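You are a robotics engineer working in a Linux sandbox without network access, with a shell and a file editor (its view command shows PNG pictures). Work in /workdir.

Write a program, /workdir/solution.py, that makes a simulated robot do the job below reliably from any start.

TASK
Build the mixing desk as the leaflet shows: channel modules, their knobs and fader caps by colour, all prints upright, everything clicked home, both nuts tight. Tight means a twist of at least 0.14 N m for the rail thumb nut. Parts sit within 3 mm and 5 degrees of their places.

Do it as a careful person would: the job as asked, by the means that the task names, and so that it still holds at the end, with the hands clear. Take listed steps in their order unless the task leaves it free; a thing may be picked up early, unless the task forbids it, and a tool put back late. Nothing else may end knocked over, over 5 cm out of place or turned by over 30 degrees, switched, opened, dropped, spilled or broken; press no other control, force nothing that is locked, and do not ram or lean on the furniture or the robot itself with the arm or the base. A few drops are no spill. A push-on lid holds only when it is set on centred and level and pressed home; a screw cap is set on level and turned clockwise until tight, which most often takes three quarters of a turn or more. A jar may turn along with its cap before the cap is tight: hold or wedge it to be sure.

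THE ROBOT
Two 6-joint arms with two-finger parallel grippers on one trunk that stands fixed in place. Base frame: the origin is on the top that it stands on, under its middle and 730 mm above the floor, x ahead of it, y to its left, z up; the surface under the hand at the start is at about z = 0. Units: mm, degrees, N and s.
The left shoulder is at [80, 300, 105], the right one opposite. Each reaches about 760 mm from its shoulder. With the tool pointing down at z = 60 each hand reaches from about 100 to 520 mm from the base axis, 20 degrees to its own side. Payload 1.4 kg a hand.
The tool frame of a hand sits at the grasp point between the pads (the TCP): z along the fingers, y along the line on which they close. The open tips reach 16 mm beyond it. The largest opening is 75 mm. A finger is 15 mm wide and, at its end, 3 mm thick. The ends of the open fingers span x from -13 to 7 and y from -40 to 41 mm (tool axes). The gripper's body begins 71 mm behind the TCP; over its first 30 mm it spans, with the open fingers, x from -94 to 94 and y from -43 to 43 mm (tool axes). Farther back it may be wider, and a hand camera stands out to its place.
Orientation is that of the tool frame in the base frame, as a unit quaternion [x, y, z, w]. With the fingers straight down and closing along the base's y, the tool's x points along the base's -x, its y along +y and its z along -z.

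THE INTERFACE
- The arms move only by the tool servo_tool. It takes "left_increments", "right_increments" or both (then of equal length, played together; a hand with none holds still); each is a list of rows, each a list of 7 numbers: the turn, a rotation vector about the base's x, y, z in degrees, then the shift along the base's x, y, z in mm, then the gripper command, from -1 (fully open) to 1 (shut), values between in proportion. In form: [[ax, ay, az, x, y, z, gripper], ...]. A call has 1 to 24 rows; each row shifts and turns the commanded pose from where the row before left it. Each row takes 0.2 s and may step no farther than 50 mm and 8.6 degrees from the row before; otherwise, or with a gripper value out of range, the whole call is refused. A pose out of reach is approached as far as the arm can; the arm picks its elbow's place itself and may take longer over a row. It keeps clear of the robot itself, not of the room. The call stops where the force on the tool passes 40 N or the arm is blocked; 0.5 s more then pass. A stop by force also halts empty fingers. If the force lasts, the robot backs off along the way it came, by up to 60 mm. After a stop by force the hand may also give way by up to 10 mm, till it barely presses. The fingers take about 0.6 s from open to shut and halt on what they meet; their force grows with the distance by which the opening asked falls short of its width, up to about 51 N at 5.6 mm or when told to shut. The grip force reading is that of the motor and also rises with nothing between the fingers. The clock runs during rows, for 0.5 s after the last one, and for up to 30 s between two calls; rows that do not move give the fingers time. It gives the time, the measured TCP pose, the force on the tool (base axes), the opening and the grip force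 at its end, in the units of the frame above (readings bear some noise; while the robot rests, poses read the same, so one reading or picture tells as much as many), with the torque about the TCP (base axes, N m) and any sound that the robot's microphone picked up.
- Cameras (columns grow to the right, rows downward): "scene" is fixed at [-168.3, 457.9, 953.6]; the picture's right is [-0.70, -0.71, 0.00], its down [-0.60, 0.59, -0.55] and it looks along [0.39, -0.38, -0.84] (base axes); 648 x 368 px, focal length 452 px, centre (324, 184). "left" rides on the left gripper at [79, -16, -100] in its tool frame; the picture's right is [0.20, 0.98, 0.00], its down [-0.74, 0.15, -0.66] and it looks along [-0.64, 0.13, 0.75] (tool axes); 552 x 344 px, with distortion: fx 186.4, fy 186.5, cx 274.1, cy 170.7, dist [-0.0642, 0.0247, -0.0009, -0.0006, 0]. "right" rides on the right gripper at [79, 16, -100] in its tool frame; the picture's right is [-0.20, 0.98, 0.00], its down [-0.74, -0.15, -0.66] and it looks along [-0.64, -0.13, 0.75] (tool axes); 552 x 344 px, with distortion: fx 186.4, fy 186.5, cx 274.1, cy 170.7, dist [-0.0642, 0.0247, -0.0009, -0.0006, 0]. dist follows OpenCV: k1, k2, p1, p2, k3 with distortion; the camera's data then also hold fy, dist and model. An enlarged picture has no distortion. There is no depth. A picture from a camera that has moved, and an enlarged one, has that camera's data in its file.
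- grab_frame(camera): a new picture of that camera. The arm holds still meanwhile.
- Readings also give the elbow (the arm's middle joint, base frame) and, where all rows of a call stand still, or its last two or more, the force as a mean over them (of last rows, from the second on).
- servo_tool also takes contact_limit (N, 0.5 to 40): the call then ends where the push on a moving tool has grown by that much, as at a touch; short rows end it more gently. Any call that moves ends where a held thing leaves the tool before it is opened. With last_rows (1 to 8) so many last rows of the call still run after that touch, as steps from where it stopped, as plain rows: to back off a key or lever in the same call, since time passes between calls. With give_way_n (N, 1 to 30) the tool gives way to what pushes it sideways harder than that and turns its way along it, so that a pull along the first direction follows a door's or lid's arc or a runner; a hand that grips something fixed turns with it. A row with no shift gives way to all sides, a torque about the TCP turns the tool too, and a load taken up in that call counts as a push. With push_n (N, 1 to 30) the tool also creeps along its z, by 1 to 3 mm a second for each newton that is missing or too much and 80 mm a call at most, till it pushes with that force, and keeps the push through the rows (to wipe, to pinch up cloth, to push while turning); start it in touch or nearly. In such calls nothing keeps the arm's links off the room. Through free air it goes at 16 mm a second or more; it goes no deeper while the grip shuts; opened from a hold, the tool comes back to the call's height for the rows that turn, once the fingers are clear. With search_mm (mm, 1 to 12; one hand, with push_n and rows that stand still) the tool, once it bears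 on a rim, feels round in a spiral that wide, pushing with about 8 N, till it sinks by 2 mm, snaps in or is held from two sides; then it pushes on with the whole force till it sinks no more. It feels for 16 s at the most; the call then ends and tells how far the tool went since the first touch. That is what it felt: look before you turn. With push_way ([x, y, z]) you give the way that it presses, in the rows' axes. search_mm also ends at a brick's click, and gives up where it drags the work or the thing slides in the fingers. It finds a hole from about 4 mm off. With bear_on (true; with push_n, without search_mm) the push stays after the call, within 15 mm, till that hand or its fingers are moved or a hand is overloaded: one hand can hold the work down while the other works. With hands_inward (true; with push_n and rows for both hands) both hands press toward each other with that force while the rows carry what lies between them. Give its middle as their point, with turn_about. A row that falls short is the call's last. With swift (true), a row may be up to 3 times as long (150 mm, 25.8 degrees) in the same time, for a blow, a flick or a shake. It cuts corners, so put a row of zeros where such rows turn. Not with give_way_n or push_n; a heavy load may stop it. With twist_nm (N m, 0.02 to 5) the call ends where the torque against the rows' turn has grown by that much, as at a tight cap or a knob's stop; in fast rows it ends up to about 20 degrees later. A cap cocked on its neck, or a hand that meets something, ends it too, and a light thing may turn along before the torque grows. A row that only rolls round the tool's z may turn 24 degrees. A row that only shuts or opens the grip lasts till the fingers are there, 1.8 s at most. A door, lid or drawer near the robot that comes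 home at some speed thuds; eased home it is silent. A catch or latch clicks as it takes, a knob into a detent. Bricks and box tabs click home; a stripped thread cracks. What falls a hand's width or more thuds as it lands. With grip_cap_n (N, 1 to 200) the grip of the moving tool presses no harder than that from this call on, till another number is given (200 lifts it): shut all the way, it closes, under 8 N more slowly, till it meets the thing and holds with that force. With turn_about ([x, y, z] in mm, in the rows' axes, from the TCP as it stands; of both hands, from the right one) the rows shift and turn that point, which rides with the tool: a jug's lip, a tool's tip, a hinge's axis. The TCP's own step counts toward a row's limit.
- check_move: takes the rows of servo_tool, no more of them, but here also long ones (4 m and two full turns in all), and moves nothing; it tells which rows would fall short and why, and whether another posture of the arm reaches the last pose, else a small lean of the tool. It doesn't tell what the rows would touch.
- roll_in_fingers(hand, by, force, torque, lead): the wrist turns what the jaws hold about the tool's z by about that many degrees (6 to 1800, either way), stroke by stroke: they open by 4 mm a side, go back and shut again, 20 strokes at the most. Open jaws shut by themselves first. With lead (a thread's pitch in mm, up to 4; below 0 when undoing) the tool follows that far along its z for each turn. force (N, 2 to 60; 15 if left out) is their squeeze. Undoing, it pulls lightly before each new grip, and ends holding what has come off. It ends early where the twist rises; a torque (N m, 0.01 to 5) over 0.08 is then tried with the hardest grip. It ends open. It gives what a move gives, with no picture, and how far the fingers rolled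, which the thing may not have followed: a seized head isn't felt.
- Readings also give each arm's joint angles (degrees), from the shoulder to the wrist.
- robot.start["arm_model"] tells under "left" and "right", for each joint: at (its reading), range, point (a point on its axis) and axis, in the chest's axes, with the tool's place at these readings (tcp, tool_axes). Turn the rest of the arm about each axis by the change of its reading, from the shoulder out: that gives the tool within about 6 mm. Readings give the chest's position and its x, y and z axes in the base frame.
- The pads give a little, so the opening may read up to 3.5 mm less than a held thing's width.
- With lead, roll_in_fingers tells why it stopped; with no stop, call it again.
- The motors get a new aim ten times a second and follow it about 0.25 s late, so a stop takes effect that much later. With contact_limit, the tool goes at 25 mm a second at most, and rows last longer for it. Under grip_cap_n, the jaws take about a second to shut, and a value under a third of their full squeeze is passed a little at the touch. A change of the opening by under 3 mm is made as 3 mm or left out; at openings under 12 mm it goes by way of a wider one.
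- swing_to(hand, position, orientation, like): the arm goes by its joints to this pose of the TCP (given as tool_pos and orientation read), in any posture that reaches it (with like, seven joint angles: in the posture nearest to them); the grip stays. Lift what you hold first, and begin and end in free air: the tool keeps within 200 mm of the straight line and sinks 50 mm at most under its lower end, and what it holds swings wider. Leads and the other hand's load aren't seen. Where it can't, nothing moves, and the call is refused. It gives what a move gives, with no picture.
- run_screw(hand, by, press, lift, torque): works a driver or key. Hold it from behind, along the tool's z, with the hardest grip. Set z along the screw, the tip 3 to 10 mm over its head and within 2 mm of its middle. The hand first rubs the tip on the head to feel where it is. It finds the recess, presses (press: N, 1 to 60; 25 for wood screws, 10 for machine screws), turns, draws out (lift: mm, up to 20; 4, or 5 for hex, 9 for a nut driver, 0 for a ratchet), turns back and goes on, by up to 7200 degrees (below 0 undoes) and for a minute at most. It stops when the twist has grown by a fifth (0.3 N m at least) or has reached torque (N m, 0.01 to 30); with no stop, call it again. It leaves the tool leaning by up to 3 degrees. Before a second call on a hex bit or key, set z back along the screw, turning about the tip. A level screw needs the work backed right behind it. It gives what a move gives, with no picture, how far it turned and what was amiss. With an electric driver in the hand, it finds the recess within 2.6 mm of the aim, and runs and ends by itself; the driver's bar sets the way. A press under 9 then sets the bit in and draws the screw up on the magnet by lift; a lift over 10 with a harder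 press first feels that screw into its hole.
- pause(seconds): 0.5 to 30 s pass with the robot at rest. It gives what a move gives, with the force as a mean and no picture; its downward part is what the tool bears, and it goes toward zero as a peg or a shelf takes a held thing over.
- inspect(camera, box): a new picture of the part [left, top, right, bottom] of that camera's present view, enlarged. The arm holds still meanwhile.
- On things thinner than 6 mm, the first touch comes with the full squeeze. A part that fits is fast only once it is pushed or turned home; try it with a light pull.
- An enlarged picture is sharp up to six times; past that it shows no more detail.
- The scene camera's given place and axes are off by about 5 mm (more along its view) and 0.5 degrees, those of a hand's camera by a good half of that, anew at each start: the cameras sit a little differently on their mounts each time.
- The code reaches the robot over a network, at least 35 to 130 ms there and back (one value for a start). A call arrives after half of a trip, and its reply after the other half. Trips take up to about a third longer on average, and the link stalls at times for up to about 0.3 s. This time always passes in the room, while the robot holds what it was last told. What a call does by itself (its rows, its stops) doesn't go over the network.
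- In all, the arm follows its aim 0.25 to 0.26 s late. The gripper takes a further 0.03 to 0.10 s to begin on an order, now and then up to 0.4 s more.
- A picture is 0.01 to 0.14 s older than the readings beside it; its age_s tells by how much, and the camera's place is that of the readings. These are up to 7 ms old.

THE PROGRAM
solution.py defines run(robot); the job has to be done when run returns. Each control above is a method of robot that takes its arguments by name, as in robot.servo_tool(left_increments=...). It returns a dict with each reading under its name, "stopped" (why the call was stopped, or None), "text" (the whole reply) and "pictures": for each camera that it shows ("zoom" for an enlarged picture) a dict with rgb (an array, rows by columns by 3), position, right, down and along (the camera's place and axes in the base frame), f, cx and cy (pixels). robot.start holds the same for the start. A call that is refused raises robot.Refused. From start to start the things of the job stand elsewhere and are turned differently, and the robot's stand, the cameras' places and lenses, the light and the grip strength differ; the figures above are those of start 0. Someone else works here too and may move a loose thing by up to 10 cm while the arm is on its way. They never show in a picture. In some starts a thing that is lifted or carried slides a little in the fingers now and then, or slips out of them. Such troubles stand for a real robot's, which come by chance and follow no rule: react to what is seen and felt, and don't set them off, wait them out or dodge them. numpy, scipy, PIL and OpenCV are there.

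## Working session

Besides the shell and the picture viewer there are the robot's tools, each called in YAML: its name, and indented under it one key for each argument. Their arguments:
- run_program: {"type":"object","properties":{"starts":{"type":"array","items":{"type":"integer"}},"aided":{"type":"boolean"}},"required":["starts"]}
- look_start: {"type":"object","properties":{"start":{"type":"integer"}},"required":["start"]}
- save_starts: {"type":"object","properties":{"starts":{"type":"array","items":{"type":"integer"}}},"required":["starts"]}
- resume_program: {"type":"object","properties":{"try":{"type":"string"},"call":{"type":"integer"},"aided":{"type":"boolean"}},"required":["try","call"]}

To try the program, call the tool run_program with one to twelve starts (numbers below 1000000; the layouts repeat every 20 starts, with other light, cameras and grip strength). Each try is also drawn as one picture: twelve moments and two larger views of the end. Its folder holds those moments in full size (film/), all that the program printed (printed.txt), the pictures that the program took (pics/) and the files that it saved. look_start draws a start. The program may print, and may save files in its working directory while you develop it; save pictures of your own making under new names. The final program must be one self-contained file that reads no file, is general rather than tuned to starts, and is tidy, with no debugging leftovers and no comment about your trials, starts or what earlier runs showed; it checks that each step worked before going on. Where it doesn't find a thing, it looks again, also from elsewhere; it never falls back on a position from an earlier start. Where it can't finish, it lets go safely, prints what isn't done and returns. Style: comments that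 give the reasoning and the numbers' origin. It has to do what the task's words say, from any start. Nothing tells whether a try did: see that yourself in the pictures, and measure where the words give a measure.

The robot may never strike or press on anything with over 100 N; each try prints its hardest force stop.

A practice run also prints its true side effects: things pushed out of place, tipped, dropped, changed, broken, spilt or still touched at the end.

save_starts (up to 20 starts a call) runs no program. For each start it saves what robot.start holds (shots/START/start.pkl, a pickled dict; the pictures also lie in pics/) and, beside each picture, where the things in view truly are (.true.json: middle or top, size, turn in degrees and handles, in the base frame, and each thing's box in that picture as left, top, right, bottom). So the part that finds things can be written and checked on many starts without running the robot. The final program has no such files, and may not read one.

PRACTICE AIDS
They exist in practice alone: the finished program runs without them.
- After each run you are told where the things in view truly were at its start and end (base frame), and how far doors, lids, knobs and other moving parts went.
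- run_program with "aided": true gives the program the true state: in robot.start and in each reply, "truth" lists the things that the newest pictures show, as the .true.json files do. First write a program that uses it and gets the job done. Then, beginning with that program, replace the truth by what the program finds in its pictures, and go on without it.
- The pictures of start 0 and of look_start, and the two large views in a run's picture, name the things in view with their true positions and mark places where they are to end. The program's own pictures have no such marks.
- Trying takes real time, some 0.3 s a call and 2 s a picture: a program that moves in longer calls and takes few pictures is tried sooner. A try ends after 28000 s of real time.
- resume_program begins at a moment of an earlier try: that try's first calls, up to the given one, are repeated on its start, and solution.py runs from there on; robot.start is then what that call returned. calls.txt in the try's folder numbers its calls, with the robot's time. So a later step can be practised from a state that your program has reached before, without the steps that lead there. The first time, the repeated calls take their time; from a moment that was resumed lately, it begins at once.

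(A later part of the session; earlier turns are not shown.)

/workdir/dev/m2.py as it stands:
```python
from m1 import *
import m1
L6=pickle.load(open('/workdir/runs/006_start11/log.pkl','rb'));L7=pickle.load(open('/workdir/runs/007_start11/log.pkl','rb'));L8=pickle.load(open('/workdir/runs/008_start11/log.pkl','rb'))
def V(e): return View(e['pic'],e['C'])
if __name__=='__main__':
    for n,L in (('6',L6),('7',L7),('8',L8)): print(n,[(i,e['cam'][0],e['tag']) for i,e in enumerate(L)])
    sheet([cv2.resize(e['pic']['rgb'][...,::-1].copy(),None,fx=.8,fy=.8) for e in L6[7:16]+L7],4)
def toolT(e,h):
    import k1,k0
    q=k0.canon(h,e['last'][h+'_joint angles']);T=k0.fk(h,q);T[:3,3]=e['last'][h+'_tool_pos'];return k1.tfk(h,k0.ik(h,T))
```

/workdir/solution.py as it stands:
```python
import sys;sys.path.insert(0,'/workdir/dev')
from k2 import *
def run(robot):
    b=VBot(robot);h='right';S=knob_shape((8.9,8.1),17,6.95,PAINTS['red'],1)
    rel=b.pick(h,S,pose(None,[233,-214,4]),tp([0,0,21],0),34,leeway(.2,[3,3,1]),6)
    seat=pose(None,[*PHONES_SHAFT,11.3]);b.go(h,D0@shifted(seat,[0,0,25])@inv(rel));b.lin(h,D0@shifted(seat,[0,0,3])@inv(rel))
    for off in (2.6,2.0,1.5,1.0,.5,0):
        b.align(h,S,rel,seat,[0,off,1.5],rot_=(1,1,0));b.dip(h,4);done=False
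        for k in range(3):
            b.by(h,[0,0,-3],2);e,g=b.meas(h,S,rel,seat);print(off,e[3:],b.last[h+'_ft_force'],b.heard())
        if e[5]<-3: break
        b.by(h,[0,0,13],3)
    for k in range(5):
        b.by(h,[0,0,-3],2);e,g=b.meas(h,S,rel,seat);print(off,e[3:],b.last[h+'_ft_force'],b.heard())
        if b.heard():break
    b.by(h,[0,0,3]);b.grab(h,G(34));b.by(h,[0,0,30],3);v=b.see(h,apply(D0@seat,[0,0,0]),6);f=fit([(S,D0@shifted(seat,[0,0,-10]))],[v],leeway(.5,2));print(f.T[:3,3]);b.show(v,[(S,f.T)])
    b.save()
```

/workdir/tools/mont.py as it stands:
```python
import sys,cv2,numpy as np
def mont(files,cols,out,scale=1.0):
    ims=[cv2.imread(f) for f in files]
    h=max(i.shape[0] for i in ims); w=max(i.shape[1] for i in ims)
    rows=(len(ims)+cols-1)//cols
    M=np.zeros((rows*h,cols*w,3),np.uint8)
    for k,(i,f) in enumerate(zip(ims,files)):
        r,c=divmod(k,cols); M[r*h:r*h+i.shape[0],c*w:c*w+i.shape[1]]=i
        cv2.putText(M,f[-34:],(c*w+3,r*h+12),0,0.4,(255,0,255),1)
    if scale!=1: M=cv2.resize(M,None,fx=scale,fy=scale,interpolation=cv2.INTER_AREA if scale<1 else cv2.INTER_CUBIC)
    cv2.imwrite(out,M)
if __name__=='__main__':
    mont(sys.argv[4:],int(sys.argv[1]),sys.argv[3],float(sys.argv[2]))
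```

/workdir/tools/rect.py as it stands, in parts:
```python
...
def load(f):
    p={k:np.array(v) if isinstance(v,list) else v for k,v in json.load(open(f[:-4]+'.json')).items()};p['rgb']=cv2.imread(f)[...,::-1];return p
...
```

```bash
cd /workdir && ls view runs/002_start0 runs/002_start0/pics runs/003_start11 runs/004_start11/pics runs/006_start11/pics runs/007_start11/pics runs/008_start11/pics | head -150 | tr '\n' ' '; cat dev/m5.py dev/m6.py
```

```text
runs/002_start0: calls.txt film film.png pics printed.txt solution.py  runs/002_start0/pics: 000_left.json 000_left.png 000_right.json 000_right.png 000_scene.json 000_scene.png 001_zoom.json 001_zoom.png 002_zoom.json 002_zoom.png 003_zoom.json 003_zoom.png 004_zoom.json 004_zoom.png 005_zoom.json 005_zoom.png 006_zoom.json 006_zoom.png 007_zoom.json 007_zoom.png  runs/003_start11: pics  runs/004_start11/pics: 000_left.json 000_left.png 000_right.json 000_right.png 000_scene.json 000_scene.png 029_right.json 029_right.png 030_zoom.json 030_zoom.png 031_zoom.json 031_zoom.png 032_zoom.json 032_zoom.png 033_zoom.json 033_zoom.png 034_zoom.json 034_zoom.png 035_zoom.json 035_zoom.png 038_zoom.json 038_zoom.png 039_zoom.json 039_zoom.png 040_zoom.json 040_zoom.png 041_zoom.json 041_zoom.png 042_zoom.json 042_zoom.png 043_zoom.json 043_zoom.png  runs/006_start11/pics: 000_left.json 000_left.png 000_right.json 000_right.png 000_scene.json 000_scene.png 004_zoom.json 004_zoom.png 009_zoom.json 009_zoom.png 014_zoom.json 014_zoom.png 019_zoom.json 019_zoom.png 022_zoom.json 022_zoom.png 026_zoom.json 026_zoom.png 030_zoom.json 030_zoom.png 035_zoom.json 035_zoom.png 040_zoom.json 040_zoom.png 043_zoom.json 043_zoom.png 044_right.json 044_right.png 050_zoom.json 050_zoom.png 055_zoom.json 055_zoom.png 060_zoom.json 060_zoom.png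 064_zoom.json 064_zoom.png 069_zoom.json 069_zoom.png 073_zoom.json 073_zoom.png 078_zoom.json 078_zoom.png 081_zoom.json 081_zoom.png 085_zoom.json 085_zoom.png  runs/007_start11/pics: 000_left.json 000_left.png 000_right.json 000_right.png 000_scene.json 000_scene.png 007_zoom.json 007_zoom.png 008_zoom.json 008_zoom.png 010_zoom.json 010_zoom.png 011_zoom.json 011_zoom.png 014_zoom.json 014_zoom.png 016_zoom.json 016_zoom.png 018_zoom.json 018_zoom.png 020_zoom.json 020_zoom.png 023_zoom.json 023_zoom.png 026_zoom.json 026_zoom.png 027_zoom.json 027_zoom.png 030_zoom.json 030_zoom.png 031_zoom.json 031_zoom.png 033_zoom.json 033_zoom.png from m3 import *
def knob(P,c): return Shape([drum((P['r0'],P['r1']),(0,P['h1']),hue=c),drum((P['r1'],P['r2']),(P['h1'],P['h']),hue=c)],[Mark(circle(P['rd'],P['h']),-c,P['li']),Mark(circle(P['rh'],0)[::-1],light=-1)],1.5)
def cap(P,c): return Shape([Solid(rectangle(span(0,P['l0']-3),span(0,P['w0']-3),1.5),rectangle(span(0,P['l1']-3),span(0,P['w1']-3),P['h']-1.5),hue=c,soft=1.5)],[Mark(rectangle(span(0,P['mw']),span(0,P['ml']),P['h']),-c,1)],1.53)
def nut(P): return Shape([drum((P['r0'],P['r0']),(0,P['h1'])),drum((P['r0'],P['r2']),(P['h1'],P['h']))],[Mark(circle(P['rh'],P['h']),light=-1)],1.5)
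if __name__=='__main__':
    ims=[]
    def show(sets,S):
        for s in sets:
            for v in s[0]: ims.append(crop(draw(v,[(S,s[1])],2.5),v,S,s[1],2.5,25))
    P=dict(r0=9,r1=8.2,h1=16,r2=7.8,h=17,rd=7,rh=3,li=1)
    T=pose(rot_z(5)@rot_x(90),[222+2,-352+8,5]);vs=[V(L6[i]) for i in (1,2,3)]
    best=max((fit([(knob(P,YEL),pose(rot_z(a)@rot_y(93),[224,-353,5])@pose(None,[0,0,-8.5]))],vs,leeway(5,4)) for a in range(0,360,30)),key=lambda f:f.score);print(best.T,best.score)
    sets=[[[v],best.T] for v in vs];P=pfit(lambda P:knob(P,YEL),P,['r1','h1','r2','rd','rh','h'],sets,leeway(1,.5),iters=6);show(sets,knob(P,YEL))
    sets=[[[V(L6[0])],fit([(knob(P,RED),pose(None,[225,-214,6]))],[V(L6[0])],leeway(.1,[4,4,.5])).T]];P=pfit(lambda P:knob(P,RED),P,['r0','r1','r2','rd','h1'],sets,leeway(.1,.3),iters=6);show(sets,knob(P,RED))
    for i,at,P in ((5,[287,-184,6],dict(r0=12,r1=11,h1=16,r2=10.5,h=17,rd=9,rh=3,li=1)),(6,[274,-258,6],dict(r0=18,r1=17.5,h1=17,r2=15.5,h=20,rd=14,rh=3,li=0))):
        sets=[[[V(L6[i])],fit([(knob(P,NO_HUE),pose(None,at))],[V(L6[i])],leeway(.1,[4,4,.5])).T]];P=pfit(lambda P:knob(P,NO_HUE),P,['r0','r1','r2','rd','h1','h'],sets,leeway(.1,[1,1,.2]),iters=6,reach=(8,6,4,3));show(sets,knob(P,NO_HUE));print(sets[0][1][:3,3])
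    P=dict(r0=11,h1=11,r2=4,h=15,rh=3)
    sets=[[[V(L6[4])],fit([(nut(P),pose(None,[379,-164,6]))],[V(L6[4])],leeway(.1,[4,4,.5])).T]];P=pfit(nut,P,['r0','r2','rh','h1'],sets,leeway(.1,[1,1,.2]),iters=6,reach=(8,6,4,3));show(sets,nut(P))
    P=dict(l0=24,w0=16,l1=24,w1=16,h=16,mw=2,ml=14);vs=[V(L6[i]) for i in (11,12)]
    best=fit([(cap(P,RED),pose(rot_z(87),[216,217,6]))],vs,leeway([.3,.3,5],[4,4,.5]));print(best.T[:3,3],best.score)
    sets=[[[v],best.T] for v in vs];P=pfit(lambda P:cap(P,RED),P,list(P),sets,leeway(.2,[1,1,.2]),iters=6);show(sets,cap(P,RED))
    sheet(ims,5)
from m3 import *
import k1,k0
def hand(P,w):
    S=[]
    rings=[(P[f'z{i}'],P[f'b{i}'],P[f'f{i}'],P[f'i{i}'],P[f't{i}']) for i in range(4)]
    for s in (-1,1):
        R=[rectangle((b,f),sorted((s*(w/2+i),s*(w/2+t))),z) for z,b,f,i,t in rings]
        S+=[Solid(lo,up) for up,lo in zip(R,R[1:])]
    H=Shape(S,[],2.03)
    H.sharp[:]=False;H.light[:]=-1
    H.seen[(abs(H.along[:,2])<.05)&(H.points[:,2]<10)]=0
    return H
P={}
for i,(z,b,t,ii) in enumerate(((15,-4,2,0),(-13,-28,6,0),(-52,-60,26,2),(-62,-70,28,2))): P.update({f'z{i}':z,f'b{i}':b,f'f{i}':7,f'i{i}':ii,f't{i}':t})
if __name__=='__main__':
    sets=[]
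    for s in range(20):
        st=pickle.load(open(f'/workdir/shots/{s}/start.pkl','rb'))
        for h in ('left','right'):
            p=st['pictures'][h];C=pose(np.c_[p['right'],p['down'],p['along']],p['position']);T=pose(Rotation.from_quat(st[h+'_orientation']).as_matrix(),st[h+'_tool_pos'])
            sets.append([[View(p,inv(T)@C)],np.eye(4)])
    for k in range(3):
        for s in sets: s[1]=np.eye(4)
        P=pfit(lambda P:hand(P,75),P,[k for k in P if k not in('f0','f1','f2','f3','i0','z3','b3','b2')],sets,leeway(.7,1.5),iters=4,reach=(3,2,2))
        A=np.array([step_between(np.eye(4),s[1],np.zeros(3)) for s in sets]);print(A[::2].mean(0),A[1::2].mean(0),A.std(0))
    sheet([draw(s[0][0],[(hand(P,75),s[1])],2)[200:,200:-200] for s in sets[:6]],3)
```

```bash
cd /workdir && ls runs/007_start11/pics/*zoom.png | wc -l; python3 tools/mont.py 5 0.7 view/a.png $(ls runs/006_start11/pics/*zoom.png); python3 tools/mont.py 5 0.7 view/b.png $(ls runs/007_start11/pics/*zoom.png | head -20); cat dev/m3.py; cat runs/006_start11/solution.py runs/007_start11/solution.py
```

```text
14
from m2 import *
def hexn(r,z,at,a=0):
    k=np.radians(np.arange(6)*60+a);ring=lambda zz:np.c_[at[0]+r*np.cos(k),at[1]+r*np.sin(k),np.full(6,zz)]
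    return Solid(ring(z[0]),ring(z[1]))
def module(P,c,dark=False):
    h=P['h']
    S=[box(span(0,P['l']),span(0,P['w']),(0,h),hue=c,soft=.99),box((P['l']/2,P['t1']),span(0,P['tw']),(P['t0'],P['th'])),
       box(span(P['cx'],P['cl']),span(0,1.6),(-P['cd'],0),hue=GRN,seen=.5),
       hexn(P['nr'],(h,h+P['nh']),(P['sx'],0),P['na']),drum((P['sr'],P['sr']),(h+P['nh'],P['sh']),(P['sx'],0)),
       box(span(P['fx'],P['fl']),span(0,P['fw']),(h,P['fh']))]
    M=[Mark(rectangle(span(P['gx'],P['gl']),span(0,P['gw']),h),light=-1)]
    for k in range(9):
        for s in (-1,1):
            M.append(Mark(rectangle(span(P['kx']+(k-4)*P['kp'],P['kw']),span(s*P['ky'],P['kl']),h),-c*(0 if dark else 1),-1 if dark else 1))
    return Shape(S,M,2.03)
PM=dict(h=22,l=120,w=34,t1=82,tw=24,t0=0,th=12,cx=0,cl=70,cd=8,nr=6,nh=2,sx=36,na=0,sr=3,sh=35,fx=-28,fl=8,fw=2,fh=33,gx=-26,gl=54,gw=3,kx=-26,kp=6.4,kw=.9,ky=8.5,kl=5)
if __name__=='__main__':
    sets=[]
    Y=pose(None,[375,222.5,16])
    for i in (16,17):
        f=fit([(module(PM,YEL,1),Y)],[V(L6[i])],leeway(1,4));print(f.T[:3,3],f.score)
    vs=[V(L6[i]) for i in (16,17,13,14,15)]
    f=fit([(module(PM,YEL,1),f.T)],vs[:2],leeway(1,4));print(f.T[:3,3],f.score)
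    sheet([draw(v,[(module(PM,YEL,1),f.T)],2) for v in vs[:4]],2)
import sys;sys.path.insert(0,'/workdir/dev')
from k1 import *
def run(robot):
    b=TBot(robot)
    def look(h,P,yaw,pitch=0,side=0,d=(25,0,45),z=5,tag=''):
        T=tp([0,0,0],yaw,pitch,side);T[:3,3]=np.array(P)-T[:3,:3]@d
        if not ok(tik(h,T),1): print('no',tag,tik(h,T));return
        U=b.true(h);U[2,3]=max(U[2,3],125)
        if ok(tik(h,U),1): b.lin(h,U)
        U=T.copy();U[2,3]=max(U[2,3],125)
        if ok(tik(h,U),1): b.go(h,U)
        b.go(h,T);b.zoom(h,P,z,tag)
    h='right'
    look(h,[223,-213,25],0,tag='knob');look(h,[222,-352,12],-80,tag='lyingknob');look(h,[222,-352,12],20,tag='lyingknob');look(h,[222,-352,12],85,tag='lyingknob')
    look(h,[377,-163,25],0,d=(25,0,60),tag='nut');look(h,[285,-183,25],0,tag='phones');look(h,[272,-257,25],0,tag='master')
    look(h,[433,-183,40],0,z=3,d=(25,0,60),tag='meter');look(h,[353,-295,50],0,z=2.5,d=(20,0,75),tag='aerial');look(h,[498,-264,35],0,z=3,d=(0,0,65),tag='batt')
    look(h,[279,-85,45],0,tag='mshaft');look(h,[345,-85,45],90,d=(25,0,55),tag='pshaft');look(h,[378,4,55],40,d=(25,0,55),tag='stud');look(h,[411,-82,40],0,d=(0,0,55),tag='mslot')
    look(h,[335,-21,40],0,d=(25,0,55),tag='slot');b.wide(h)
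    b.go(h,tp([300,-250,140],0,10))
    h='left'
    look(h,[214,218,25],0,tag='cap');look(h,[214,218,25],-80,tag='cap');look(h,[412,224,50],0,d=(15,0,45),tag='mshaft');look(h,[345,224,50],0,d=(25,0,45),tag='tang');look(h,[345,224,50],90,d=(25,0,45),tag='tang')
    look(h,[379,224,40],90,d=(25,0,60),z=2,tag='mod');look(h,[379,224,40],0,d=(25,0,60),z=2,tag='mod');look(h,[425,140,40],0,d=(0,0,60),tag='asock');look(h,[425,53,40],-20,d=(0,0,65),z=4,tag='bslot')
    look(h,[101,62,20],-90,d=(25,0,70),z=2,tag='rail')
    b.save()
import sys;sys.path.insert(0,'/workdir/dev')
from k1 import *
def run(robot):
    b=TBot(robot)
    b.go('right',tp([300,-250,140],0,15))
    b.go('right',tp([290,-130,150],90,35))
    b.go('left',tp([300,250,140],0,15))
    b.go('left',tp([260,120,110],0,0))
    for g in (-1,1):
        b.grab('left',g,3)
        b.zoom('right',[280,120,180],1.5,'hand')
        b.zoom('right',[260,120,130],4,'hand')
    for w in (0,18,34,55,75):
        b.grab('left',G(w),3);b.say('left');b.zoom('left',b.true('left')[:3,3],2.2,'fing')
    b.go('left',tp([260,120,110],-90,0))
    for g in (-1,1):
        b.grab('left',g,3)
        b.zoom('right',[260,120,180],1.5,'hand')
        b.zoom('right',[260,120,130],4,'hand')
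    b.go('left',tp([260,100,110],45,0))
    b.zoom('right',[260,120,180],1.5,'hand')
    b.save()
```

View /workdir/view/a.png

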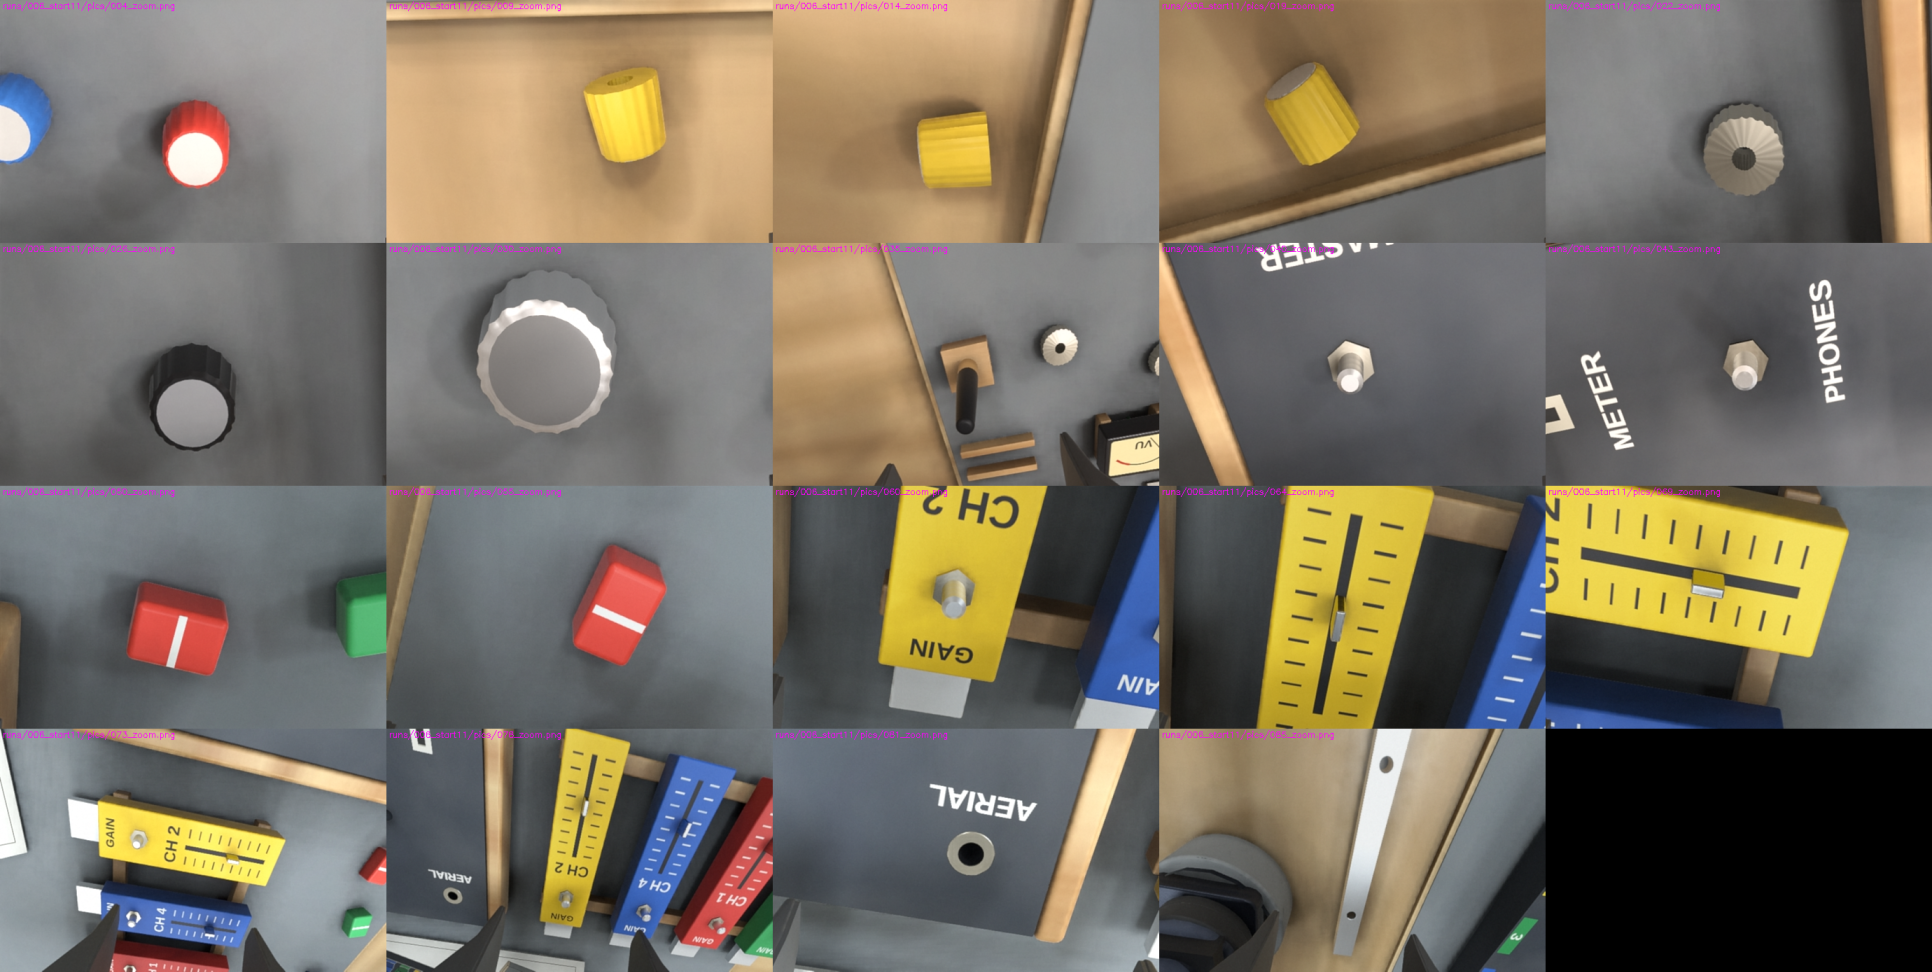

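```bash
cd /workdir && python3 tools/mont.py 4 0.72 view/a.png $(for s in $(seq 0 19); do echo shots/$s/pics/000_scene.png; done); python3 - <<'E'
import pickle
d=pickle.load(open('/workdir/shots/3/start.pkl','rb'))
print({k:v for k,v in d['pictures']['left'].items() if k!='rgb'}); print([k for k in d])
E
head -20 runs/014_start11/calls.txt | cut -c1-200
```

```text
{'position': array([318.9, 281.1, 232.8]), 'right': array([-0.2039,  0.9789, -0.0035]), 'down': array([0.7389, 0.1563, 0.6555]), 'along': array([ 0.6423,  0.131 , -0.7552]), 'f': 186.4, 'cx': 274.1, 'cy': 170.7, 'fy': 186.5, 'dist': array([-0.0642,  0.0247, -0.0009, -0.0006,  0.    ]), 'model': 'radial', 'age_s': 0.028}
['stopped', 'text', 'time_s', 'left_tool_pos', 'left_orientation', 'left_ft_force', 'left_torque', 'left_opening', 'left_grip_force', 'left_joint angles', 'left_elbow', 'right_tool_pos', 'right_orientation', 'right_ft_force', 'right_torque', 'right_opening', 'right_grip_force', 'right_joint angles', 'right_elbow', 'chest position', 'chest axes', 'pictures', 'arm_model']
1 1.8 s servo_tool
2 2.7 s servo_tool
3 2.8 s inspect
4 3.6 s servo_tool
5 3.6 s inspect
6 4.8 s servo_tool
7 5.6 s servo_tool
8 6.5 s servo_tool
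9 7.9 s servo_tool
10 8.0 s inspect
11 9.9 s servo_tool
12 10.8 s servo_tool
13 10.8 s inspect
14 11.7 s servo_tool
15 11.7 s inspect
16 12.6 s servo_tool
17 12.6 s inspect
18 13.4 s servo_tool
19 13.5 s inspect
20 14.3 s servo_tool
```

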